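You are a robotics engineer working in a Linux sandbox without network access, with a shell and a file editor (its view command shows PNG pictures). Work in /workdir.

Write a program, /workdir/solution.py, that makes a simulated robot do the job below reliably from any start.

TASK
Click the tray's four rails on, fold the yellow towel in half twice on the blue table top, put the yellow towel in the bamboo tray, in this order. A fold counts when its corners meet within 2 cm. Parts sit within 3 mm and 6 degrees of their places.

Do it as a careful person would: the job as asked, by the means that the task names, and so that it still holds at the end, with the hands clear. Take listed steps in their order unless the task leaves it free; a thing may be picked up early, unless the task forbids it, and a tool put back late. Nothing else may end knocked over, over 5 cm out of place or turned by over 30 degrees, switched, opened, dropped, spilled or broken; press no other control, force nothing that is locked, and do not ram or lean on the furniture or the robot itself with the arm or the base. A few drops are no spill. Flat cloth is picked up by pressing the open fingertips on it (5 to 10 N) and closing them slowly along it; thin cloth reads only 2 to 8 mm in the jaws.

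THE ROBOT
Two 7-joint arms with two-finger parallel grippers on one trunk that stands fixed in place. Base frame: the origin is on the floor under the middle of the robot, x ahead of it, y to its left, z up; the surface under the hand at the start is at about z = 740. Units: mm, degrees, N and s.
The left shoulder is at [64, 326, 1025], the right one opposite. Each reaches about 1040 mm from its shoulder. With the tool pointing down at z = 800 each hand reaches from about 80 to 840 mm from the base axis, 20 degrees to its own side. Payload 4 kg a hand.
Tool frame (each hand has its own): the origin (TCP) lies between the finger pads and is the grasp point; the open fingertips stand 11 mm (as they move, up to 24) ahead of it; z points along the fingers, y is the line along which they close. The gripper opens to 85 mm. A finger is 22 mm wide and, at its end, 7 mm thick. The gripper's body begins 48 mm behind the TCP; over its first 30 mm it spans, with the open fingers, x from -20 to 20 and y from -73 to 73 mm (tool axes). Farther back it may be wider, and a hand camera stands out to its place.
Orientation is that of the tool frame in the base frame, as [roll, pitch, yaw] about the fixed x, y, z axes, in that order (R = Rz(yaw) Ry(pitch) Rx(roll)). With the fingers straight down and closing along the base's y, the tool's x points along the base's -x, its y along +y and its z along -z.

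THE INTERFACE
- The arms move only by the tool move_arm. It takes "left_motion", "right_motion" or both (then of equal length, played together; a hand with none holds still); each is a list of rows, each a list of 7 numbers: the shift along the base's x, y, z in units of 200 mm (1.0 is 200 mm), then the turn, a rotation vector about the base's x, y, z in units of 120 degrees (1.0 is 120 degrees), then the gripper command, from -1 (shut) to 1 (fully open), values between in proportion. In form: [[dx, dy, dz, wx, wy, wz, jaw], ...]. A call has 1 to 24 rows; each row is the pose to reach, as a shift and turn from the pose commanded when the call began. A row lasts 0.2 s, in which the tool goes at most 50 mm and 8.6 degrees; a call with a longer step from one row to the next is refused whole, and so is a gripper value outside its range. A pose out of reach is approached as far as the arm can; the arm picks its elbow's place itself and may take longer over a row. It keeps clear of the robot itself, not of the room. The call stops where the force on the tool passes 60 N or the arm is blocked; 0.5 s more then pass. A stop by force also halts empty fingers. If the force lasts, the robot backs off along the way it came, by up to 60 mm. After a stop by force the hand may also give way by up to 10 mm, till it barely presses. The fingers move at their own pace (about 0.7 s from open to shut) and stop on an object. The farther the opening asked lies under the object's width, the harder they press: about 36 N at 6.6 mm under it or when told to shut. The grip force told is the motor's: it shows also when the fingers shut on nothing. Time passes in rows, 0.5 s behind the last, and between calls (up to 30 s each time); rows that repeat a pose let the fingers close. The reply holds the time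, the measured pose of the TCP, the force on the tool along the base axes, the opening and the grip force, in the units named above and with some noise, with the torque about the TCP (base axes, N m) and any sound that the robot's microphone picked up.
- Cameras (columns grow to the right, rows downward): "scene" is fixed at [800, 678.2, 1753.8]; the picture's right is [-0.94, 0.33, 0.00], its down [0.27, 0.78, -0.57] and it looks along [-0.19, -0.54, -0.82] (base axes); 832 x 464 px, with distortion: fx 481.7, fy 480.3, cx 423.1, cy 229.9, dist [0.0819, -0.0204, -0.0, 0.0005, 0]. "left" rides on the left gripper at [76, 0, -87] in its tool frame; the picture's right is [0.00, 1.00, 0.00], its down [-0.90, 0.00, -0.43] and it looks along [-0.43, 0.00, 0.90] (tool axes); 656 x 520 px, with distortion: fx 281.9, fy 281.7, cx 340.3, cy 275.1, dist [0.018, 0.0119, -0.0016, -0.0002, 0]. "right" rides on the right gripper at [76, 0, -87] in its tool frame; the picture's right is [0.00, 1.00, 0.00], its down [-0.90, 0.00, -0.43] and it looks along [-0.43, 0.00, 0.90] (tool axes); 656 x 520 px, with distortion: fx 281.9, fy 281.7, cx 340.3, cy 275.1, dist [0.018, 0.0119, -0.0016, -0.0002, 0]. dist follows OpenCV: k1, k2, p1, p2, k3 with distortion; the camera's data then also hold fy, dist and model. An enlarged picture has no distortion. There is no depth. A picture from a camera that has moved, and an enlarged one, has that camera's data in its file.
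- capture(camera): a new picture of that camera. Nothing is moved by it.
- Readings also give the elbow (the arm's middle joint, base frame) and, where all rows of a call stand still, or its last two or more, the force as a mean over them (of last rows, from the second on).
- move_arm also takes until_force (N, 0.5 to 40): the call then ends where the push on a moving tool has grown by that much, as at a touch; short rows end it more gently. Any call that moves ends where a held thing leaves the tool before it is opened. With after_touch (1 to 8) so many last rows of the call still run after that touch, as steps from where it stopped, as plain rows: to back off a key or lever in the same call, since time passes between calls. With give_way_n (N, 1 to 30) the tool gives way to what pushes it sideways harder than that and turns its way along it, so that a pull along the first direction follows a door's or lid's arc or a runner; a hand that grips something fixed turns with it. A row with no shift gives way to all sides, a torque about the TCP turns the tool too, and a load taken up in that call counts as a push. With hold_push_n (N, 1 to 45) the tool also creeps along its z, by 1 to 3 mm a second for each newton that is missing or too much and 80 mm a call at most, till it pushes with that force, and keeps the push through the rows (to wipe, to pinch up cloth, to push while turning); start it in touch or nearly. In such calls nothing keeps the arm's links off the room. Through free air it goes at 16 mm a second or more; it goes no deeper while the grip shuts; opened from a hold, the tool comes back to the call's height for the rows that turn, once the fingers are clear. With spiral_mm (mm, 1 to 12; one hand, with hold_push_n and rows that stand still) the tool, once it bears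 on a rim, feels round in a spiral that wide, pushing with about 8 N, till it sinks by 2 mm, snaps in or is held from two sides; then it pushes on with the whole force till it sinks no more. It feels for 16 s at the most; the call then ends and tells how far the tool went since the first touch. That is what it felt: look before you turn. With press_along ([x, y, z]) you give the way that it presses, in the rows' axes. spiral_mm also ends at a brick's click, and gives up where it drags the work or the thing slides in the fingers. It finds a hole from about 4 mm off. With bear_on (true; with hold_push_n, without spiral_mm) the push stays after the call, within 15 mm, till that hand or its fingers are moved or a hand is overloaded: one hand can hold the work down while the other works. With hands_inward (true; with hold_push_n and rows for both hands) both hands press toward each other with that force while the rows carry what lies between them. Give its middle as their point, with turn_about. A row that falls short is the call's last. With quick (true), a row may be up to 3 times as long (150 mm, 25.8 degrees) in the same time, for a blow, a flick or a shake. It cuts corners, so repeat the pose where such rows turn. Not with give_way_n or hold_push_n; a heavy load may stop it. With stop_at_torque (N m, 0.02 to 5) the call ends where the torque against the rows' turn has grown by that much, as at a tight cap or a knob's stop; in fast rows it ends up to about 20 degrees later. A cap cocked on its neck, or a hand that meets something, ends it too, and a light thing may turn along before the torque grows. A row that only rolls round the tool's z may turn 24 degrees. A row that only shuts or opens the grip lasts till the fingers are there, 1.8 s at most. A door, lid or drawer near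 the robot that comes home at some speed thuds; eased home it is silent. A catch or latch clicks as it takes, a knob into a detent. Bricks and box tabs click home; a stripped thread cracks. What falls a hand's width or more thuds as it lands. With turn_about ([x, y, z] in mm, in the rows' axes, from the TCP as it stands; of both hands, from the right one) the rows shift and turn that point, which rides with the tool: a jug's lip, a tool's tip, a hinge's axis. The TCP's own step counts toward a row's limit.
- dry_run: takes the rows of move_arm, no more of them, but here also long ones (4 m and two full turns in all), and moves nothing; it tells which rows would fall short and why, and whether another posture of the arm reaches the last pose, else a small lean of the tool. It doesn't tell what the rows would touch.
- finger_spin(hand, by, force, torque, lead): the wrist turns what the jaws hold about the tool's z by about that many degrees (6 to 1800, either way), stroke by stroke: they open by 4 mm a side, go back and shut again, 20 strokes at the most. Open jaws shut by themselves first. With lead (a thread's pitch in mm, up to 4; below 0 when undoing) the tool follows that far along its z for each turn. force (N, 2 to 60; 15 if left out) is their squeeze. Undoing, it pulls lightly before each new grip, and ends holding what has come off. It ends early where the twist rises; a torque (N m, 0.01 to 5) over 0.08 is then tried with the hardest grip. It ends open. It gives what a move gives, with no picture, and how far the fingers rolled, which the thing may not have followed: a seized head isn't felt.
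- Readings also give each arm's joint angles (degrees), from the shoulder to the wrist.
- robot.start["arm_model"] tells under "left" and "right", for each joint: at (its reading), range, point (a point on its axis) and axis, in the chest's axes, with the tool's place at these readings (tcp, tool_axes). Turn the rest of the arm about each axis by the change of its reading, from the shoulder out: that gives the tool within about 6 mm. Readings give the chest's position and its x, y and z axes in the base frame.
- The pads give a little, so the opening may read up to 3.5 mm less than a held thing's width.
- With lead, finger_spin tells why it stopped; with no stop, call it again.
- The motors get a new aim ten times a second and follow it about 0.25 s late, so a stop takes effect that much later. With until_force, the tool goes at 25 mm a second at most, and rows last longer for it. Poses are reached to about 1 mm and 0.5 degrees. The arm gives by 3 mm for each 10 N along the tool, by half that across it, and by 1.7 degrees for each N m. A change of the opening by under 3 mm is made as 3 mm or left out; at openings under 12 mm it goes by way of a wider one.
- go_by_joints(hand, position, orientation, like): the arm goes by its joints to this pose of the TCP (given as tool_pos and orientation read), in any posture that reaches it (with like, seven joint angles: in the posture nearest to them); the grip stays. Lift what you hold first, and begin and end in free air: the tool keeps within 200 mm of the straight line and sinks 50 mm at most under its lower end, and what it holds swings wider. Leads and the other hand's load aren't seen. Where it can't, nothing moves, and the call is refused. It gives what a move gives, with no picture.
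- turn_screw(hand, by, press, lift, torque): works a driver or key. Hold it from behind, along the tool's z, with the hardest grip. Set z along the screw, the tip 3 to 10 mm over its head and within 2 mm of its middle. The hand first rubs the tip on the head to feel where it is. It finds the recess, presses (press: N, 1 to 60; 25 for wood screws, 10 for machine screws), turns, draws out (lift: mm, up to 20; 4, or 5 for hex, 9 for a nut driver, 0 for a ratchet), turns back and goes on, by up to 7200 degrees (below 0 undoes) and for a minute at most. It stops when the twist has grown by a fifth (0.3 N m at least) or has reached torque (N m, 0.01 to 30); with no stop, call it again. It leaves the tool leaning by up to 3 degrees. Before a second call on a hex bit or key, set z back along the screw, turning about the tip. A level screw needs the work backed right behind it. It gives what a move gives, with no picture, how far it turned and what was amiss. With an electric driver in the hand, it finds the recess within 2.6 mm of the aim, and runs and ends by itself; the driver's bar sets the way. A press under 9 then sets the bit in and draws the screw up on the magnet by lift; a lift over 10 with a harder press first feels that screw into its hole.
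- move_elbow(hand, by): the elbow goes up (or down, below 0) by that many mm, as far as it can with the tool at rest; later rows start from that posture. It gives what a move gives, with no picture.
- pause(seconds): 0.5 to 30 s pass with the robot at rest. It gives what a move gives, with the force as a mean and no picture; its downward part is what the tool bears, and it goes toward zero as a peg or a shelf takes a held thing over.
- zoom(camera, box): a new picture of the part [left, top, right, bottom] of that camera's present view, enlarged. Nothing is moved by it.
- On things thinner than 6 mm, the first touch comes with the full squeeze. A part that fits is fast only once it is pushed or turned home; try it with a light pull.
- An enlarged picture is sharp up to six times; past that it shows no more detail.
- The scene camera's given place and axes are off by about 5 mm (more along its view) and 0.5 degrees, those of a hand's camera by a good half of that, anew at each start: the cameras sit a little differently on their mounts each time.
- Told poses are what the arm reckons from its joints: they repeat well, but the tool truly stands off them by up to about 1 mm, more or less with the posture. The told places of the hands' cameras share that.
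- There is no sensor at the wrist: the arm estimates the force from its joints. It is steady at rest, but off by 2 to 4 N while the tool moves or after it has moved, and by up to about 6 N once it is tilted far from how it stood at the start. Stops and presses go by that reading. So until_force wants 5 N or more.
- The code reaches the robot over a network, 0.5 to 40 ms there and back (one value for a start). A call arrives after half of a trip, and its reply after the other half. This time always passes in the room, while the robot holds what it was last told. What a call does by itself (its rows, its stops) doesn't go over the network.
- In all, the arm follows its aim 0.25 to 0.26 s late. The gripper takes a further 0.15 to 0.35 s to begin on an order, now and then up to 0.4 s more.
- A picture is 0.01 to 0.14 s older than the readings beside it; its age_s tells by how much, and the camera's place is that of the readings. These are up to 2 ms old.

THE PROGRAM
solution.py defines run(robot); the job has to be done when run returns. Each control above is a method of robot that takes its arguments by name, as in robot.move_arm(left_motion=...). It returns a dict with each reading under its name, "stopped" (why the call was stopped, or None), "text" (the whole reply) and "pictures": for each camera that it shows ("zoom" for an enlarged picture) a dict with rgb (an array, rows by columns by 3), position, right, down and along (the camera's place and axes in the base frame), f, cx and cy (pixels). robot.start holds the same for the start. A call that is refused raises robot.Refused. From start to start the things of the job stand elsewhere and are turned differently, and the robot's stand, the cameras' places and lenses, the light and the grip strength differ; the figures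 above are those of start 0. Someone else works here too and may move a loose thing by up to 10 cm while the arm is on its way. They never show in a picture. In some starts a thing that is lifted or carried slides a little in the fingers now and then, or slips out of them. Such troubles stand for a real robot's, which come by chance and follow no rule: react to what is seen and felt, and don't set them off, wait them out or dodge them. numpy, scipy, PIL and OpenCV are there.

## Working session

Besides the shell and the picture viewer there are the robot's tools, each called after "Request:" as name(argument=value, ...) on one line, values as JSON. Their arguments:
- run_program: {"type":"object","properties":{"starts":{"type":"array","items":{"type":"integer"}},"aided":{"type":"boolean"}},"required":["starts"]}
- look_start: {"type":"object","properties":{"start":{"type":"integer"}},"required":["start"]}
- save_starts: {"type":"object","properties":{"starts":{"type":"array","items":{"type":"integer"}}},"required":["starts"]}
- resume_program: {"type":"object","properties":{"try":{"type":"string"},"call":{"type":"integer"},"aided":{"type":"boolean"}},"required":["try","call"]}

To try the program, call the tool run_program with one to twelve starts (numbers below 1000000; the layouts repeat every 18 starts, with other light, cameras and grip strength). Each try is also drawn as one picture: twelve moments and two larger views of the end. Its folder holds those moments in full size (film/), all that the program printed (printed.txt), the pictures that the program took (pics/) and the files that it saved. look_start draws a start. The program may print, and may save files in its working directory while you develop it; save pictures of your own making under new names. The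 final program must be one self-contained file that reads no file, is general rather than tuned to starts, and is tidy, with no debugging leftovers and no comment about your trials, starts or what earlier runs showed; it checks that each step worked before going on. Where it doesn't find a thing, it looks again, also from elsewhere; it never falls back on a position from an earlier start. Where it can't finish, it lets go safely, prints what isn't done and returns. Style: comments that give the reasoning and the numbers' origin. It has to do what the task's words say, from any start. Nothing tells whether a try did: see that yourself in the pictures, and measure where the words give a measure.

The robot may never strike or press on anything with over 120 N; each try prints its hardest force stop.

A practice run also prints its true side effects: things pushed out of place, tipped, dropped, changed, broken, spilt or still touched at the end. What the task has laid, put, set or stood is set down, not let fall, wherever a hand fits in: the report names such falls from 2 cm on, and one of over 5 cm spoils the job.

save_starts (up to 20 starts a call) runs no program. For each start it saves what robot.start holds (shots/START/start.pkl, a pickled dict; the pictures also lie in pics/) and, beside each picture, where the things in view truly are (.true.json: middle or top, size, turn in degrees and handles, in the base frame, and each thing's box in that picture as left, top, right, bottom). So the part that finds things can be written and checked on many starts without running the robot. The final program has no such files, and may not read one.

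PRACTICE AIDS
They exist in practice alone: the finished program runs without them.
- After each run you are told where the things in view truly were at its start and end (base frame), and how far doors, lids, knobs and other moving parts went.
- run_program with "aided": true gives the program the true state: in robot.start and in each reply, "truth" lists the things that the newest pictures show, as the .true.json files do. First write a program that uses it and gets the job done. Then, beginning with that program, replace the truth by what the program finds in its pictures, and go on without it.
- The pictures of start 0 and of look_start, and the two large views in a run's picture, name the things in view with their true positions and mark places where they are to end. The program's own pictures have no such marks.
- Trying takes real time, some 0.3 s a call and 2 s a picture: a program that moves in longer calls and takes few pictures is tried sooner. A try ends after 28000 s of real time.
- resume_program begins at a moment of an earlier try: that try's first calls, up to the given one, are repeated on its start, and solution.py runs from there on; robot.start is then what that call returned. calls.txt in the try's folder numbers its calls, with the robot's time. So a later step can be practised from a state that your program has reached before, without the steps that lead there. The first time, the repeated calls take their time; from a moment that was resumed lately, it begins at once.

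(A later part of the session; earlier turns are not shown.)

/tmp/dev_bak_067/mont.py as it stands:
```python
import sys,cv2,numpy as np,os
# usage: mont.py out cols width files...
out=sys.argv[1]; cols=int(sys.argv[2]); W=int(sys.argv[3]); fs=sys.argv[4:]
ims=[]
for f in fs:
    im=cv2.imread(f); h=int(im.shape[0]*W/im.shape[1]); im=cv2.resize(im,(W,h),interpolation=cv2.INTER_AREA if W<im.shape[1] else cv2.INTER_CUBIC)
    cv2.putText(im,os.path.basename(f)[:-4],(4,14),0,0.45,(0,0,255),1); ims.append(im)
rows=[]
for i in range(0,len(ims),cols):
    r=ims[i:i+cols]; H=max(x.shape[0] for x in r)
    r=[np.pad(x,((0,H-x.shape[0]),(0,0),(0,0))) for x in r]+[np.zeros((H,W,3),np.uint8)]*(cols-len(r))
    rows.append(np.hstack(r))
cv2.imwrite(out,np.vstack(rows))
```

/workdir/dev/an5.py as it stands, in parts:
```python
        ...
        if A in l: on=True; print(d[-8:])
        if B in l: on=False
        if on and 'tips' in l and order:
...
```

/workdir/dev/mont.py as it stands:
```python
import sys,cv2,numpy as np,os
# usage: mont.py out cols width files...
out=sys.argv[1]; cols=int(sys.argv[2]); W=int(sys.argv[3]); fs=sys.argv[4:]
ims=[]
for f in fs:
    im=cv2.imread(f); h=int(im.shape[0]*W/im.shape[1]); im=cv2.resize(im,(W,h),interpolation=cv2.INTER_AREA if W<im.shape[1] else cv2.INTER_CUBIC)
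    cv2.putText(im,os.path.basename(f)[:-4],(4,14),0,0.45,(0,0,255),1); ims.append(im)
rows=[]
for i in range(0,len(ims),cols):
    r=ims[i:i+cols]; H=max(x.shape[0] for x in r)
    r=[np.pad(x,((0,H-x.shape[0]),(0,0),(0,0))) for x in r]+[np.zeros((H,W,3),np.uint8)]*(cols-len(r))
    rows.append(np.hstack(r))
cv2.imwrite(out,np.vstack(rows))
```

```bash
cd /workdir; python3 dev/an4.py 070; sed -i "s/        if B in l: on=False/        if B in l: on=False\n        if on and ('DRAG' in l or 'CYCLE' in l): print(l)/" dev/an5.py; python3 dev/an5.py 070 FOLD1 STOWED | cut -c1-135; ls runs/070_start71 | tr '\n' ' '
```

```text
start71 
   351s] SPREAD [453.2 311.7 453.3 314.8] [3.2 3.3 7.4 7.4] 0.20
  F1 (0.90 0.00)  (6.00 -3.00) (0.91 -4.50)  (-4.00 1.00) (0.90 -2.00)  (-2.00 0.00)
     P1 ( 17   9) P2 ( 14  11) [319.9 228.1 328.5 222.7] [ 5.7 15.7 15.7  5.7] 13.7
  FOLD2  MAX 16  P2t ( -1   7) P1t (-15   8) P1b ( -7   1)  [159.3 234.3 169.6 236.5] [14.3  6.3  9.6 14.3] 3.28 
  CYCLE  MAX 18  P2t (  2   2) P1t (-16   4) P1b ( -9  -2)  [ 90.6 247.2 140.5 230.7] [ 6.8 11.9 11.9  8.2] {}
  CYCLE  MAX 17  P2t (  2   5) P1t (-15   1) P1b ( -8   0)  [100.9 249.6 125.8 232.4] [ 9.3 17.8 17.8 10.9] {'reope
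  STOWED MAX 22  P2t (  3   4) P1t (-17  -5) P1b ( -9  -2)  [229.2  90.3 232.7 105.8] [ 5.2 12.9 14.2 15.6] [ 496.3
_start71
  pinched  P2b-R (  3 683 -254) P2t ( 14  11  -1) P1t ( 58 -297   1) P1b ( 44 -308   0) w 7.50 84.8  z [  1. 256.] top  24
  carried  P2b-R (  8 679 -254) P2t ( 14  10  -1) P1t ( 63 -295   2) P1b ( 50 -306  -1) w 4.00 84.8  z [ 63. 256.] top  87
  under    P2b-R ( 26 305 -30) P2t ( 17   3  -1) P1t (-76 -292   2) P1b (-93 -297  -1) w 4.00 69.9  z [62. 32.] top  87
  scooped  P2b-R (  0 278  -7) P2t ( 16   7   0) P1t (-39 -302  14) P1b (-33 -303  18) w 4.00 2.30  z [62.  8.] top  86
  carried  P2b-R (-42 -33 -276) P2t ( 12  44  -4) P1t (  5  16 295) P1b (  9  21 301) w 4.00 2.30  z [307. 316.] top  350
[104 457s] DRAG 0 125
  carried  P2b-R (-36  10 -281) P2t ( 10  12  -2) P1t (  3 -30 301) P1b (  6 -23 307) w 4.00 2.30  z [279. 290.] top  321
  carried  P2b-R (-40 -44 -261) P2t (  0   8   0) P1t ( 11  21 284) P1b ( 16  26 289) w 4.00 2.30  z [252. 262.] top  293
  carried  P2b-R (-42 -162 -126) P2t ( -1   7  -1) P1t ( 13 140 149) P1b ( 17 145 154) w 4.00 2.30  z [117. 128.] top  159
  carried  P2b-R (-38 -124 -123) P2t ( -1   7  -1) P1t (  9 101 147) P1b ( 14 107 153) w 4.00 2.30  z [115. 125.] top  157
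  carried  P2b-R (-27   9 -282) P2t (  1   5  -2) P1t ( -4 -30 304) P1b (  0 -25 310) w 4.00 2.30  z [300. 300.] top  332
  carried  P2b-R (-26 -10 -279) P2t ( 16  38  -2) P1t (-13  -5 297) P1b ( -8   3 303) w 4.00 2.30  z [316. 314.] top  349
[116 472s] DRAG 60 125
  carried  P2b-R (-39  34 -276) P2t ( 15  27   1) P1t (  0 -49 295) P1b (  6 -42 302) w 4.00 2.30  z [280. 290.] top  324
  carried  P2b-R (-40 -51 -261) P2t (  0  10   0) P1t (  4  34 285) P1b ( 14  38 291) w 4.00 2.30  z [251. 262.] top  293
  carried  P2b-R (-39 -168 -126) P2t ( -3   7   0) P1t (  3 151 151) P1b ( 13 156 157) w 4.00 2.30  z [117. 127.] top  159
  carried  P2b-R (-37 -205 -125) P2t ( -2   8   0) P1t (  0 191 151) P1b ( 11 194 155) w 4.00 2.30  z [126. 126.] top  157
  carried  P2b-R (-38 -153 -124) P2t ( -3   7   0) P1t (  3 137 149) P1b ( 13 141 155) w 4.00 2.30  z [115. 125.] top  156
  carried  P2b-R (-29   4 -284) P2t (  2   3  -1) P1t ( -9 -20 307) P1b (  0 -17 313) w 4.00 2.30  z [300. 301.] top  332
  carried  P2b-R (-25  19 -279) P2t (  6  13  -2) P1t (-17 -29 296) P1b ( -9 -24 303) w 4.00 2.30  z [315. 315.] top  349
[130 489s] DRAG 60 60
  carried  P2b-R (-37  26 -277) P2t ( 18  31  -1) P1t ( -4 -37 296) P1b (  5 -33 303) w 4.00 2.30  z [281. 289.] top  323
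  carried  P2b-R (-44 -49 -261) P2t (  0  10   0) P1t (  8  33 286) P1b ( 18  36 291) w 4.00 2.30  z [250. 262.] top  293
  carried  P2b-R (-44 -166 -126) P2t ( -2   8  -1) P1t (  7 153 153) P1b ( 18 156 158) w 4.00 2.30  z [117. 128.] top  160
  carried  P2b-R (-44 -219 -58) P2t ( -1   7  -1) P1t (  7 204  83) P1b ( 18 207  89) w 4.00 2.30  z [60. 60.] top  91
  carried  P2b-R (-40 -253 -58) P2t ( -2   7  -1) P1t (  2 242  85) P1b ( 14 242  90) w 4.00 2.30  z [61. 60.] top  92
  carried  P2b-R (-41 -155 -123) P2t ( -2   7  -1) P1t (  5 141 150) P1b ( 16 144 155) w 4.00 2.30  z [115. 125.] top  157
  carried  P2b-R (-27  -7 -283) P2t (  5  11  -1) P1t (-10  -7 309) P1b (  1  -5 314) w 4.00 2.30  z [300. 299.] top  330
  carried  P2b-R (-30  -7 -280) P2t ( 10  23  -3) P1t (-13  -3 299) P1b ( -4   1 306) w 4.00 2.30  z [315. 316.] top  350
[146 508s] DRAG 0 125
  carried  P2b-R (-36  34 -279) P2t (  8   9  -3) P1t ( -5 -46 300) P1b (  6 -44 307) w 4.00 2.30  z [280. 290.] top  321
  carried  P2b-R (-45 -47 -260) P2t (  4   4  -1) P1t (  8  32 286) P1b ( 21  33 291) w 4.00 2.30  z [251. 262.] top  293
  carried  P2b-R (-45 -164 -124) P2t (  3   4  -2) P1t (  8 151 150) P1b ( 19 153 155) w 4.00 2.30  z [117. 127.] top  158
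  carried  P2b-R (-43 -123 -123) P2t (  2   3  -2) P1t (  7 109 150) P1b ( 18 113 155) w 4.00 2.30  z [116. 126.] top  158
  carried  P2b-R (-27   3 -284) P2t (  4   4  -1) P1t (-12 -15 309) P1b (  0 -14 314) w 4.00 2.30  z [301. 300.] top  331
  carried  P2b-R (-29 -14 -278) P2t (  9  28  -3) P1t (-15   8 296) P1b ( -4   9 304) w 4.00 2.30  z [315. 314.] top  349
[158 524s] DRAG 40 125
  carried  P2b-R (-40  25 -277) P2t ( 14  24  -3) P1t ( -2 -35 298) P1b (  9 -33 305) w 4.00 2.30  z [278. 289.] top  322
  carried  P2b-R (-41 -49 -262) P2t (  1  10   0) P1t (  4  35 288) P1b ( 16  36 292) w 4.00 2.30  z [253. 263.] top  294
  carried  P2b-R (-39 -168 -125) P2t ( -1   9  -1) P1t (  2 156 153) P1b ( 14 157 157) w 4.00 2.30  z [117. 127.] top  159
  carried  P2b-R (-41 -207 -124) P2t ( -2   7  -1) P1t (  4 197 150) P1b ( 16 197 155) w 4.00 2.30  z [125. 126.] top  157
  carried  P2b-R (-39 -157 -123) P2t ( -2   7  -1) P1t (  1 145 150) P1b ( 14 147 154) w 4.00 2.30  z [116. 125.] top  156
  carried  P2b-R (-27 -81 -89) P2t ( -1   7  -1) P1t (-11  62 112) P1b (  1  61 116) w 4.00 2.30  z [82. 91.] top  118
  carried  P2b-R (-26 -58 -36) P2t ( -2   7  -1) P1t (-12  33  52) P1b (  0  31  56) w 4.00 2.30  z [36. 38.] top  60
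  at C     P2b-R (-26 -58 -36) P2t ( -2   7  -1) P1t (-11  32  53) P1b (  0  31  56) w 4.00 2.30  z [36. 38.] top  60
  carried  P2b-R (-22 -37 -12) P2t ( -2   8  -1) P1t (-16  11  24) P1b ( -5   9  28) w 4.00 2.30  z [11. 14.] top  35
  open     P2b-R (-14 -47 -21) P2t ( -4   6  -1) P1t (-11   6  17) P1b ( -4   6  25) w 43.9 24.4  z [ 8. 23.] top  35
  off      P2b-R (-21  -2 -71) P2t ( -1   7  -1) P1t (-14   8  -1) P1b ( -7   1   3) w 43.9 24.4  z [89. 73.] top  22
  pressed  P2b-R (-10 -85  12) P2t ( -2   7  -2) P1t (-16   6   2) P1b ( -6   1   5) w 85.2 85.2  z [ 2. -9.] top  22
  pinched  P2b-R (-15 -54  -2) P2t (  0   8  -1) P1t (-15  11   5) P1b ( -7   2   5) w 12.0 6.80  z [3. 4.] top  37
  carried  P2b-R ( -6 -11 -63) P2t (  3   0  -2) P1t (-19  -7  21) P1b ( -9  -1   4) w 12.0 6.80  z [157. 154.] top  184
  carried  P2b-R ( -7 -16 -59) P2t (  3   3   1) P1t (-19  -8  20) P1b (-10  -2   3) w 11.6 6.80  z [60. 60.] top  90
  carried  P2b-R ( -9 -53 -34) P2t (  3   3  -1) P1t (-15  22   1) P1b (-10   2   2) w 11.6 6.80  z [34. 36.] top  66
  carried  P2b-R ( -8 -63  -8) P2t (  2   2  -2) P1t (-19  19  -2) P1b ( -9   2   3) w 12.0 6.80  z [11. 11.] top  44
  carried  P2b-R ( -7 -63  -6) P2t (  2   2  -2) P1t (-18  18  -2) P1b ( -9   2   3) w 12.0 6.80  z [9. 9.] top  43
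  opened   P2b-R (-19 -67   8) P2t (  2   2  -1) P1t (-18   3   3) P1b (-10  -2   2) w 80.0 81.2  z [-4. -6.] top  30
[242 609s] CYCLE [ 90.6 247.2 140.5 230.7] [ 6.8 11.9 11.9  8.2] {}
  pressed  P2b-R ( -7 -78  13) P2t (  2   2  -2) P1t (-16   2   0) P1b ( -8  -4   2) w 82.8 84.4  z [  4. -10.] top  31
  pinched  P2b-R (-11 -42  -3) P2t (  3   2  -2) P1t (-13  -1   4) P1b ( -6  -5   2) w 12.0 12.3  z [6. 6.] top  45
  carried  P2b-R ( -4 -10 -51) P2t (  5   1   0) P1t (-15   0   8) P1b ( -7  -2   1) w 12.0 11.6  z [158. 154.] top  190
  carried  P2b-R ( -5  -4 -52) P2t (  5   1   0) P1t (-15  -4   8) P1b ( -7  -2   2) w 12.0 11.6  z [60. 60.] top  96
  carried  P2b-R ( -7 -37 -33) P2t (  3   5   0) P1t (-15   3   1) P1b ( -7  -1   1) w 12.0 11.6  z [34. 34.] top  70
  carried  P2b-R ( -7 -49  -7) P2t (  2   5  -2) P1t (-15   2   1) P1b ( -8   0   2) w 12.0 11.6  z [10. 10.] top  47
  carried  P2b-R ( -7 -49  -7) P2t (  3   6  -2) P1t (-14   2   1) P1b ( -7   0   3) w 12.0 11.6  z [10. 10.] top  46
  opened   P2b-R ( -6 -87  13) P2t (  2   5  -2) P1t (-15   2   4) P1b ( -7   1   4) w 85.2 85.2  z [ -7. -10.] top  37
[277 642s] CYCLE [100.9 249.6 125.8 232.4] [ 9.3 17.8 17.8 10.9] {'reopen': 85.0}
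  pressed  P2b-R ( -5 -80  13) P2t (  2   5  -2) P1t (-14   0   0) P1b ( -7  -1   1) w 85.2 85.5  z [  2. -10.] top  38
  pinched  P2b-R (-11 -39   0) P2t (  2   4  -2) P1t (-12   0   1) P1b ( -6  -2   1) w 8.10 9.60  z [4. 3.] top  51
  carried  P2b-R (  0 -14 -48) P2t (  4   2   0) P1t (-15   1   4) P1b ( -9  -1   3) w 7.50 9.20  z [159. 160.] top  207
  carried  P2b-R (  3  -6 -49) P2t (  5   3   0) P1t (-19 -17  34) P1b ( -3 -11   5) w 7.50 9.20  z [69. 68.] top  115
  carried  P2b-R (  0 -35 -34) P2t (  3   4   0) P1t (-15   0   1) P1b ( -8   0   1) w 7.50 9.20  z [42. 43.] top  89
  carried  P2b-R (  2 -33  -9) P2t (  2   3  -2) P1t (-15 -10  -1) P1b ( -9  -2   1) w 7.50 9.20  z [20. 20.] top  67
  carried  P2b-R (  0 -38  -7) P2t (  3   3  -1) P1t (-14  -7   0) P1b ( -8  -1   1) w 7.50 9.20  z [17. 17.] top  64
  opened   P2b-R (  4 -79  11) P2t (  3   4  -1) P1t (-16  -4  -1) P1b ( -9  -1   0) w 80.9 81.2  z [ 0. -1.] top  53
c024.png c083.png c193.png c210.png c242.png c245.png c277.png c280.png c310.png calls.txt film film.png joints.txt log.txt pics printed.txt solution.py state.pkl state193.pkl state210.pkl state24.pkl state242.pkl state245.pkl state277.pkl state280.pkl state310.pkl state83.pkl 
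```

```bash
cd /workdir; R=runs/070_start71; ls $R/pics | tail -42 | grep png | tr '\n' ' '; python3 dev/mont.py pics/m.png 3 470 $R/c083.png $R/c193.png $R/c242.png $R/c277.png $R/c310.png; sed -n '/FOLD2/,$p' $R/log.txt | cut -c1-200 | head -24
```

```text
486_scene.png 489_scene.png 490_left.png 491_right.png 495_right.png 498_right.png 501_right.png 504_right.png 507_scene.png 509_scene.png 510_left.png 511_right.png 514_scene.png 516_scene.png 518_scene.png 520_scene.png 522_scene.png 525_scene.png 526_left.png 527_right.png 531_right.png [193 552s] FOLD2 [159.3 234.3 169.6 236.5] [14.3  6.3  9.6 14.3] 3.28 [[645.1 132.6]
 [505.8 209.8]
 [383.8   9.8]
 [530.9 -74.5]]
[196 556s] > drag_tray [ 450. -290.   90.]
[210 577s] see 0.28 [[523,-68,741],[532,-64,745],[536,-58,742],[529,-56,741]] (11 8 7 13 16 9) 0.27 762
[216 583s]   pressed [[523,-69,5],[532,-63,8],[536,-58,3],[529,-56,1]] (11 8 8 15 17 10) w 85.2 85.2 tips [[557,153,2],[467,-8,-9]] top 22
[218 588s]   pinched [[526,-73,7],[538,-71,7],[543,-66,2],[536,-62,1]] (12 9 8 16 19 11) w 12.0 6.80 tips [[595,131,3],[504,-26,4]] top 37
[222 591s]   carried [[561,-110,112],[560,-99,95],[563,-90,91],[564,-87,89]] (20 10 4 33 29 14) w 12.0 6.80 tips [[633,89,157],[555,-80,154]] top 184
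[224 593s]   carried [[566,-112,21],[565,-102,4],[567,-92,1],[566,-88,2]] (20 11 4 31 28 14) w 11.6 6.80 tips [[634,89,60],[555,-79,60]] top 90
[226 595s]   carried [[527,-91,3],[547,-94,4],[553,-86,2],[551,-82,1]] (20 10 5 26 26 13) w 11.6 6.80 tips [[585,112,34],[508,-56,36]] top 66
[228 596s]   carried [[549,-104,1],[568,-102,6],[574,-95,3],[573,-92,1]] (20 10 4 27 27 12) w 12.0 6.80 tips [[597,105,11],[520,-61,11]] top 44
[230 597s]   carried [[544,-102,1],[562,-100,6],[568,-93,3],[567,-90,1]] (19 10 4 26 26 12) w 12.0 6.80 tips [[593,107,9],[514,-59,9]] top 43
[233 603s]   opened [[524,-105,5],[532,-100,4],[534,-90,2],[533,-87,1]] (9 10 3 21 18 13) w 80.0 81.2 tips [[561,123,-4],[482,-44,-6]] top 30
[242 609s] see 0.19 [[522,-104,741],[530,-100,744],[532,-91,743],[531,-88,741]] (9 9 4 18 17 12) 0.19 771
[242 609s] CYCLE [ 90.6 247.2 140.5 230.7] [ 6.8 11.9 11.9  8.2] {}
[245 610s] see 0.19 [[522,-104,741],[530,-100,744],[532,-91,743],[531,-88,741]] (9 9 4 18 17 12) 0.19 771
[251 616s]   pressed [[522,-104,3],[531,-100,5],[532,-91,3],[531,-88,1]] (10 9 4 18 16 13) w 82.8 84.4 tips [[568,115,4],[469,-44,-10]] top 31
[253 620s]   pinched [[528,-107,7],[535,-103,5],[534,-95,3],[534,-91,1]] (8 8 4 18 14 13) w 12.0 12.3 tips [[604,91,6],[505,-63,6]] top 45
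[257 624s]   carried [[555,-104,111],[560,-97,104],[561,-90,103],[562,-85,103]] (11 7 5 22 17 12) w 12.0 11.6 tips [[633,88,158],[554,-82,154]] top 190
[259 626s]   carried [[555,-100,16],[557,-92,10],[558,-85,8],[559,-80,8]] (10 7 5 22 17 12) w 12.0 11.6 tips [[635,91,60],[556,-79,60]] top 96
[261 627s]   carried [[529,-91,2],[536,-86,2],[538,-79,1],[535,-74,1]] (9 7 6 18 15 12) w 12.0 11.6 tips [[586,113,34],[507,-57,34]] top 70
[263 628s]   carried [[552,-102,4],[557,-96,5],[560,-89,3],[556,-85,1]] (8 8 6 18 15 12) w 12.0 11.6 tips [[598,107,10],[519,-62,10]] top 47
[265 629s]   carried [[549,-100,4],[554,-94,6],[557,-88,3],[553,-83,1]] (8 7 7 18 14 12) w 12.0 11.6 tips [[593,109,10],[515,-61,10]] top 46
```

View /workdir/pics/m.png

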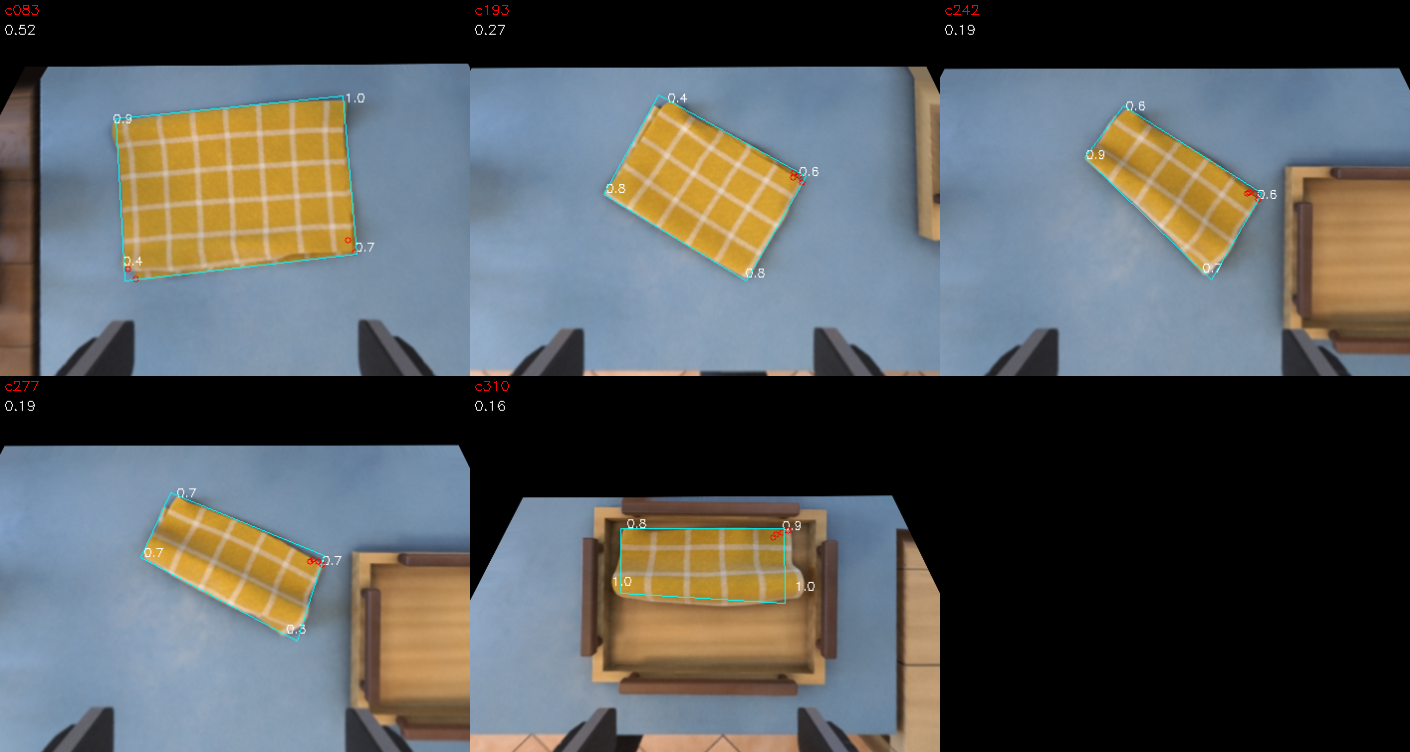

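```bash
cd /workdir; R=runs/070_start71; sed -n '/SPREAD/,/FOLD1/p' $R/log.txt | cut -c1-200; ls $R/pics | grep png | sed -n '8,52p' | tr '\n' ' '
```

```text
[24 351s] SPREAD [453.2 311.7 453.3 314.8] [3.2 3.3 7.4 7.4] 0.20
[32 362s]   pinched [[389,272,1],[395,-139,1],[703,-139,1],[700,267,3]] (411 308 406 311 517 508) w 2.30 2.30 tips [[684,268,0],[408,271,1]] top 19
[32 362s]    corners ([701.6 308.5] [388.1 307.6])
[35 370s]   carried [[384,-34,442],[405,-18,21],[377,288,21],[384,279,443]] (422 307 422 313 530 516) w 2.30 2.30 tips [[385,264,441],[385,-13,442]] top 459
[41 380s]    corners ([430.2 286.3] [428.8 -19.4])
[45 385s] TRIAL (0.90 0.00) crease (6.00 -3.00)
[46 385s]   at C [[516,-20,56],[429,-20,2],[429,286,1],[516,291,58]] (102 306 104 311 323 328) w 2.30 2.30 tips [[518,277,55],[516,0,55]] top 73
[51 391s]    corners ([425.7 287.1] [436.2 -21.2])
[55 396s] TRIAL (0.91 -4.50) crease (-4.00 1.00)
[56 396s]   at C [[523,-27,55],[437,-21,2],[424,287,1],[513,286,56]] (101 308 105 313 334 321) w 2.30 2.30 tips [[514,271,55],[524,-6,55]] top 72
[61 403s]    corners ([425.4 286.8] [437. -21.])
[65 408s] TRIAL (0.90 -2.00) crease (-2.00 0.00)
[66 408s]   at C [[524,-23,54],[437,-21,2],[424,287,1],[512,288,57]] (101 308 104 311 330 323) w 2.30 2.30 tips [[513,274,55],[525,-3,53]] top 72
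[69 411s]   open [[456,-13,3],[437,-22,2],[421,288,1],[438,296,2]] (21 310 19 310 303 318) w 43.9 43.9 tips [[443,280,15],[455,4,15]] top 22
[73 414s]   off [[456,-13,3],[437,-22,2],[421,288,1],[438,296,2]] (21 310 19 310 303 318) w 43.9 43.9 tips [[444,281,95],[455,4,95]] top 22
[78 419s]   smoothed [[453,-12,3],[436,-21,2],[399,287,2],[413,298,1]] (19 310 18 313 304 320) w 0.00 0.00 tips [[439,280,60],[451,4,61]] top 19
[83 423s] see 0.52 [[453,-12,743],[436,-21,742],[399,287,742],[413,298,741]] (19 310 18 313 304 320) 0.51 759
[83 423s] FOLD1 [319.9 228.1 328.5 222.7] [ 5.7 15.7 15.7  5.7] 13.7
248_right.png 252_scene.png 255_scene.png 260_left.png 261_right.png 264_left.png 265_right.png 266_scene.png 270_left.png 271_right.png 274_left.png 275_right.png 276_scene.png 280_left.png 281_right.png 284_left.png 285_right.png 286_scene.png 289_scene.png 290_left.png 291_right.png 293_scene.png 294_left.png 295_right.png 298_scene.png 299_left.png 300_right.png 303_right.png 307_left.png 311_scene.png 313_scene.png 316_right.png 317_scene.png 321_scene.png 324_scene.png 326_scene.png 328_scene.png 330_scene.png 332_scene.png 334_scene.png 336_scene.png 338_scene.png 340_scene.png 342_scene.png 344_scene.png 
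```

```bash
cd /workdir; for r in 058 059 060 061 062 063 064 065 066 067; do d=$(ls -d runs/${r}_* | head -1); echo "== $d ($(ls -d runs/${r}_* | wc -l))"; grep -h -A2 "^P = dict\|^VARIANTS\|^COMMON" $d/solution.py | grep -v "^def\|^$\|^--\|L=_p" | cut -c1-330; sed -n '/^def run/,$p' $d/solution.py | grep -i "dict(\|update" | cut -c1-300; done
```

```text
== runs/058_start71 (1)
== runs/059_start71 (1)
P = dict(depth=42.0, inset=20.0, margin=12.0, tilt=2.5, zlean=dict(left=40.0, right=40.0), zend=10.0, short=0.0, wopen=40.0,
         bite=26.0, al=18.0, slean=0.0, left2=30.0)
== runs/060_start71 (1)
P = dict(depth=42.0, inset=20.0, margin=12.0, tilt=2.5, zlean=dict(left=40.0, right=40.0), zend=10.0, short=0.0, wopen=40.0,
         bite=26.0, al=18.0, slean=0.0, left2=30.0)
== runs/061_start71 (1)
P = dict(depth=42.0, inset=20.0, margin=12.0, tilt=2.5, zlean=dict(left=40.0, right=40.0), zend=10.0, short=0.0, wopen=40.0,
         bite=26.0, al=18.0, slean=0.0, left2=30.0)
== runs/062_start71 (1)
P = dict(pd1=42.0, d1=31.0, inset=20.0, margin=12.0, tilt=2.5, zl1=-12.0, zend=10.0, short1=0.0, wopen=40.0, loop1=8.0, peel1=5.0, shear=4.0,
         bite=26.0, al=18.0, left2=30.0, zl2=-5.0, H=65.0, loop2=4.0, peel2=7.0, short2=13.0, shortl=0.0, rail=1, brush=90.0)
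== runs/063_start72 (12)
P = dict(pd1=42.0, d1=38.0, inset=20.0, margin=12.0, tilt=2.5, zl1=-12.0, zend=10.0, short1=2.0, wopen=40.0, shear=4.0, push=0.0,
         bite=26.0, al=18.0, left2=36.0, zl2=-5.0, H=65.0, short2=13.0, shortl=0.0, brush=40.0, brush2=90.0, lift=70.0,
         peel1=(128, 0.87), peel2=(128, 0.9), trials=[], lap=20.0, span=80.0)
COMMON=dict(trials=[(128,.96),(110,.98),(110,.88),(140,.8)])
VARIANTS=[dict(),dict(zl1=-25.,zend=8.,wopen=50.,push=18.),dict(zl1=0.,zend=20.,wopen=50.)]
        k=layout(robot); v=VARIANTS[k%len(VARIANTS)]; P.update(COMMON); P.update(v)
== runs/064_start71 (1)
P = dict(short1=2.0, shear=6.0, z1=9.0, taut1=0.87, crease1=228.0, tries=3, tol=4.0, hem=568.0, hold_up=52.0,
         short2=13.0, in2=6.0, taut2=0.9, H=65.0, sl=24.0, sz=18.0, sy=0.0, sturn=-180.0, lift=70.0)
== runs/065_start71 (1)
P = dict(short1=2.0, shear=8.0, z1=18.0, zl1=0.0, inset=20.0, taut1={'left': 0.88, 'right': 0.85}, crease1={'left': 229.0, 'right': 223.0}, tries=4, tol=3.0,
         short2=13.0, in2=6.0, taut2=0.9, H=65.0, sl=24.0, sz=18.0, sy=0.0, sturn=-180.0, lift=70.0)
== runs/066_start71 (1)
P = dict(short1=2.0, shear=8.0, z1=18.0, zl1=0.0, inset=20.0, taut1=0.9, crease1={'left': 229.0, 'right': 223.0}, tries=3, tol=3.5, gain=1.0,
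         explore=[(.9, 8), (.9, -8), (.9, -24), (.9, 0)], pat=[(8, 50), (4, 6), (50, 6), (50, 60)],
         short2=13.0, in2=6.0, taut2=0.9, H=65.0, sl=24.0, sz=18.0, sy=0.0, sturn=-180.0, lift=70.0)
== runs/067_start84 (12)
P = dict(short1=2.0, shear=5.0, z1=18.0, zl1=0.0, inset=20.0, taut1=0.9, crease1={'left': 227.0, 'right': 224.0}, tries=3, tol=3.5, gain=1.3,
         pat=[(8, 50), (4, 7), (26, 7), (26, 60)], gap2=2.0,
         short2=13.0, in2=0.0, taut2=0.9, H=65.0, sl=-12.0, sz=14.0, sy=0.0, spat=None, lift=70.0, slean=6.0, sopen=40.0)
COMMON=dict(until=750)
VARIANTS=[dict(),dict(sl=0.,sz=20.,slean=4.)]
        k=layout(robot); v=VARIANTS[k%len(VARIANTS)]; P.update(COMMON); P.update(v)
```

```bash
cd /workdir; for d in runs/067_*; do echo $d; grep -h "  open \|  off \|smoothed" $d/log.txt | head -3 | cut -c1-175; done; R=runs/070_start71/pics; python3 dev/mont.py pics/m.png 3 480 $R/290_left.png $R/294_left.png $R/299_left.png $R/291_right.png $R/295_right.png $R/300_right.png
```

```text
runs/067_start84
[309 402s]   open [[446,-24,2],[449,-30,2],[440,281,1],[452,263,3]] (7 311 22 287 305 293) w 44.4 43.5 tips [[456,259,14],[463,-6,14]] top 32
[313 404s]   off [[446,-24,2],[449,-30,2],[440,281,1],[448,262,3]] (7 311 21 286 305 292) w 44.4 43.5 tips [[455,259,95],[462,-6,95]] top 32
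[318 409s]   smoothed [[443,-26,2],[445,-30,1],[439,281,1],[429,261,6]] (5 311 23 287 307 291) w 0.00 0.00 tips [[452,259,60],[459,-5,60]] top 33
runs/067_start85
runs/067_start86
[420 570s]   open [[444,-12,9],[434,-23,1],[424,288,1],[447,293,2]] (17 311 24 305 301 316) w 44.5 44.0 tips [[445,284,15],[454,2,15]] top 27
[424 572s]   off [[444,-12,9],[434,-23,1],[424,288,1],[447,293,2]] (17 311 24 305 301 316) w 44.5 44.0 tips [[444,284,95],[453,3,94]] top 27
[429 578s]   smoothed [[423,-5,11],[426,-21,1],[424,289,1],[435,292,2]] (19 310 11 297 294 313) w 0.00 0.00 tips [[440,284,59],[449,2,60]] top 26
runs/067_start87
[532 714s]   open [[453,-8,3],[441,-12,2],[414,298,9],[436,304,3]] (13 311 24 312 309 316) w 43.9 44.6 tips [[439,285,15],[457,10,15]] top 20
[536 716s]   off [[453,-8,3],[441,-12,2],[414,298,9],[436,304,3]] (13 311 24 312 309 316) w 43.9 44.6 tips [[438,286,94],[458,9,95]] top 20
[541 722s]   smoothed [[433,-6,2],[436,-12,2],[409,297,9],[424,303,1]] (7 310 18 309 304 315) w 0.00 0.00 tips [[434,285,60],[453,10,61]] top 18
runs/067_start88
runs/067_start89
[421 557s]   open [[437,-27,3],[420,-27,3],[415,284,1],[431,281,3]] (17 311 16 308 312 308) w 44.4 44.0 tips [[430,268,15],[438,-2,15]] top 17
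[425 559s]   off [[437,-27,3],[420,-27,3],[415,284,1],[431,281,3]] (17 311 16 308 312 308) w 44.4 44.0 tips [[431,269,94],[437,-2,95]] top 17
[430 564s]   smoothed [[417,-21,4],[418,-27,4],[415,284,1],[424,282,3]] (6 311 9 303 305 309) w 0.00 0.00 tips [[427,268,60],[433,-2,60]] top 16
runs/067_start90
[335 479s]   open [[457,-16,3],[432,-21,2],[427,291,2],[445,294,3]] (26 312 18 310 308 315) w 43.6 44.0 tips [[448,276,14],[449,2,14]] top 27
[339 482s]   off [[455,-14,3],[432,-21,2],[427,291,2],[445,294,3]] (24 312 18 308 306 315) w 43.6 44.0 tips [[448,276,95],[448,3,95]] top 27
[344 487s]   smoothed [[451,-16,3],[433,-22,2],[420,289,1],[422,292,2]] (19 311 4 309 307 314) w 0.00 0.00 tips [[444,276,60],[445,2,60]] top 26
runs/067_start91
[340 455s]   open [[446,-15,3],[433,-20,2],[411,289,4],[429,296,2]] (14 310 19 311 306 316) w 44.1 43.7 tips [[434,280,15],[450,3,14]] top 21
[344 458s]   off [[446,-15,3],[433,-20,2],[411,289,4],[429,296,2]] (14 310 19 311 306 316) w 44.1 43.7 tips [[435,280,94],[450,3,95]] top 21
[349 463s]   smoothed [[446,-16,3],[432,-21,2],[400,286,2],[418,291,2]] (15 309 19 308 305 312) w 0.00 0.00 tips [[430,280,60],[446,4,61]] top 20
runs/067_start92
runs/067_start93
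[366 541s]   open [[448,-21,2],[436,-19,1],[414,291,10],[429,290,4]] (12 311 16 312 314 309) w 44.0 43.5 tips [[432,278,15],[453,2,14]] top 17
[370 544s]   off [[448,-21,2],[436,-19,1],[414,291,10],[429,290,4]] (12 311 16 312 314 309) w 44.0 44.0 tips [[431,278,95],[453,2,95]] top 17
[375 549s]   smoothed [[432,-19,1],[436,-19,1],[412,291,2],[418,290,3]] (4 311 6 309 311 310) w 0.00 0.00 tips [[428,278,60],[450,1,59]] top 16
runs/067_start94
[376 484s]   open [[438,-14,3],[423,-18,4],[418,293,1],[441,292,3]] (16 311 23 306 308 311) w 44.1 44.1 tips [[435,279,14],[442,6,15]] top 24
[380 486s]   off [[438,-14,3],[423,-18,4],[418,293,1],[441,292,3]] (16 311 23 306 308 311) w 44.1 44.1 tips [[434,279,95],[441,6,95]] top 24
[385 491s]   smoothed [[434,-15,3],[422,-19,4],[407,289,1],[433,283,3]] (13 308 27 298 305 302) w 0.00 0.00 tips [[431,280,61],[438,5,61]] top 26
runs/067_start95
[364 490s]   open [[432,-21,3],[423,-24,3],[416,289,1],[433,291,3]] (9 313 17 312 310 315) w 44.4 44.0 tips [[440,270,14],[440,0,15]] top 14
[368 492s]   off [[432,-21,3],[423,-24,3],[416,289,1],[433,291,3]] (9 313 17 312 310 315) w 44.4 44.0 tips [[439,270,95],[440,0,95]] top 14
[373 497s]   smoothed [[422,-21,5],[423,-24,3],[415,289,1],[425,291,2]] (4 313 10 312 310 315) w 0.00 0.00 tips [[436,270,60],[436,0,60]] top 14
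```

View /workdir/pics/m.png

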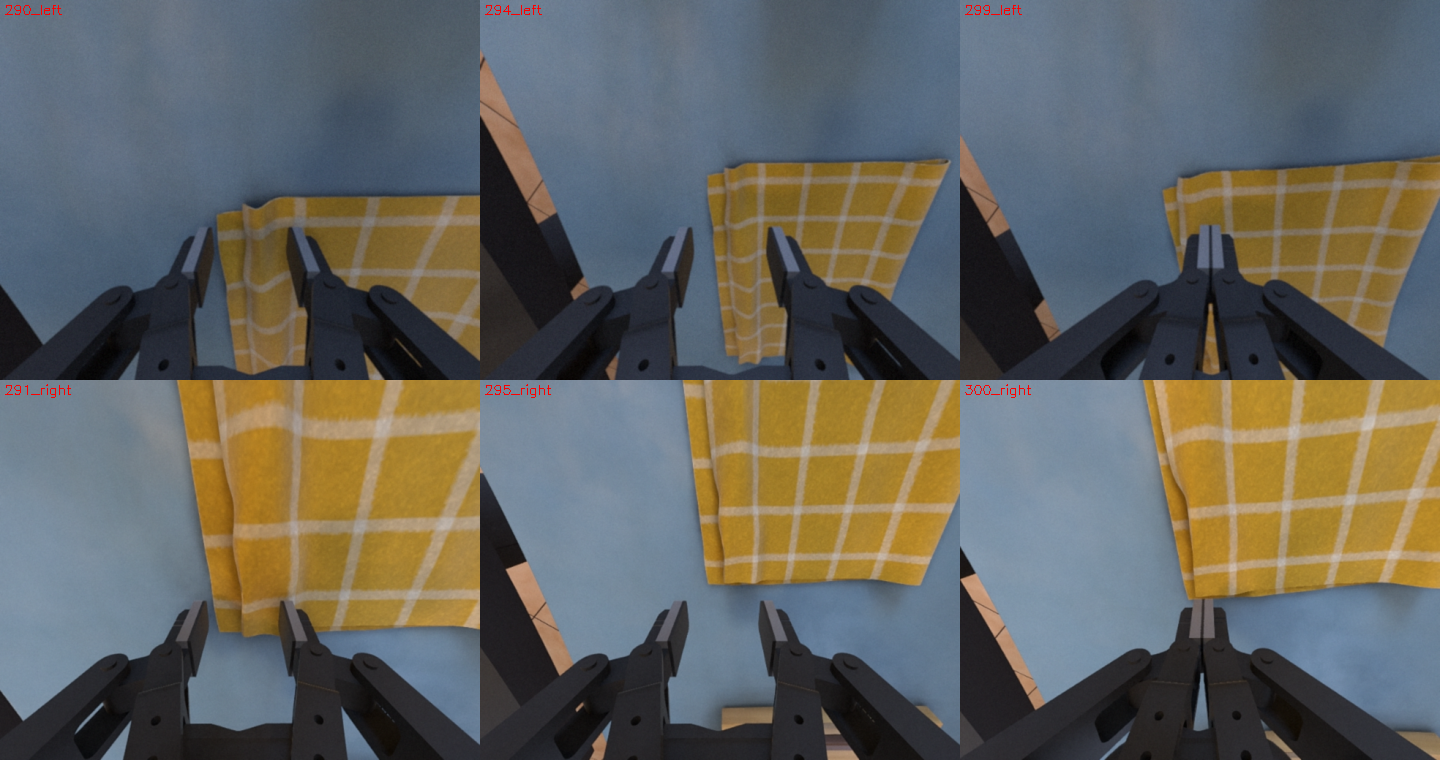

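```bash
cd /workdir; cat runs/0[2-7]*/log.txt | grep -a "PRINT\|MISHAP" | sed 's/^\[[^]]*\] //; s/row [0-9]*/row N/; s/at [0-9]* N/at N/; s/.*raise Mishap/MISHAP/' | cut -c1-130 | sort | uniq -c | sort -rn | head -30; grep -la "has been moved" runs/*/log.txt; cat runs/067_start89/printed.txt | head; tail -5 runs/067_start89/calls.txt
```

```text
    146 PRINT Trying again, because a pose was out of reach
     53 PRINT Trying again, because the tray is not where it was
     51 PRINT Trying again, because the jaws missed the rail
     27 PRINT Trying again, because no loose rail was found
     21 PRINT Trying again, because stopped in row N (left hand): the held thing left the tool
     17 PRINT Trying again, because stopped in row N (left hand): the arm was blocked (upper arm on something outside); the commanded pose
     13 PRINT Trying again, because the rail did not click home
      8 PRINT Trying again, because the rail does not sit right in the hand
      8 PRINT Trying again, because stopped in row N (left hand): the held thing left the tool; the commanded pose is now the measured one
      7 PRINT Trying again, because stopped in row N (right hand): the held thing left the tool
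      6 PRINT Trying again, because stopped in row N (left hand): the arm was blocked (arm near the other arm)
      4 PRINT Trying again, because stopped in row N (left hand): the arm was blocked (forearm on something outside); the commanded pose i
      3 PRINT Trying again, because the right hand missed the rail
      3 PRINT Trying again, because stopped in row N (right hand): the held thing left the tool; the commanded pose is now the measured on
      2 MISHAP("the towel has been moved") <run_path>.Mishap: the towel has been moved 
      1 PRINT Trying again, because stopped in row N (right hand): the arm was blocked (hand on the other arm)
      1 PRINT Trying again, because stopped in row N (left hand): the force on the tool passed its limit at N (the readings are from after
      1 MISHAP(reply["stopped"].split(";")[0]) <run_path>.Mishap: stopped in row N (left hand): the arm was blocked 
      1 MISHAP("a pose was out of reach") <run_path>.Mishap: a pose was out of reach 
      1 MISHAP a pose was out of reach
runs/062_start71/log.txt
runs/067_start86/log.txt
runs/067_start90/log.txt
Trying again, because stopped in row 3 (left hand): the held thing left the tool
Trying again, because stopped in row 3 (left hand): the held thing left the tool
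Trying again, because stopped in row 6 (left hand): the held thing left the tool
Trying again, because stopped in row 14 (left hand): the force on the tool passed its limit at 69 N (the readings are from after the stop) (hand on the other arm)
535 694.3 s capture
536 694.3 s capture
537 694.4 s dry_run
538 698.1 s move_arm
539 698.1 s capture
```

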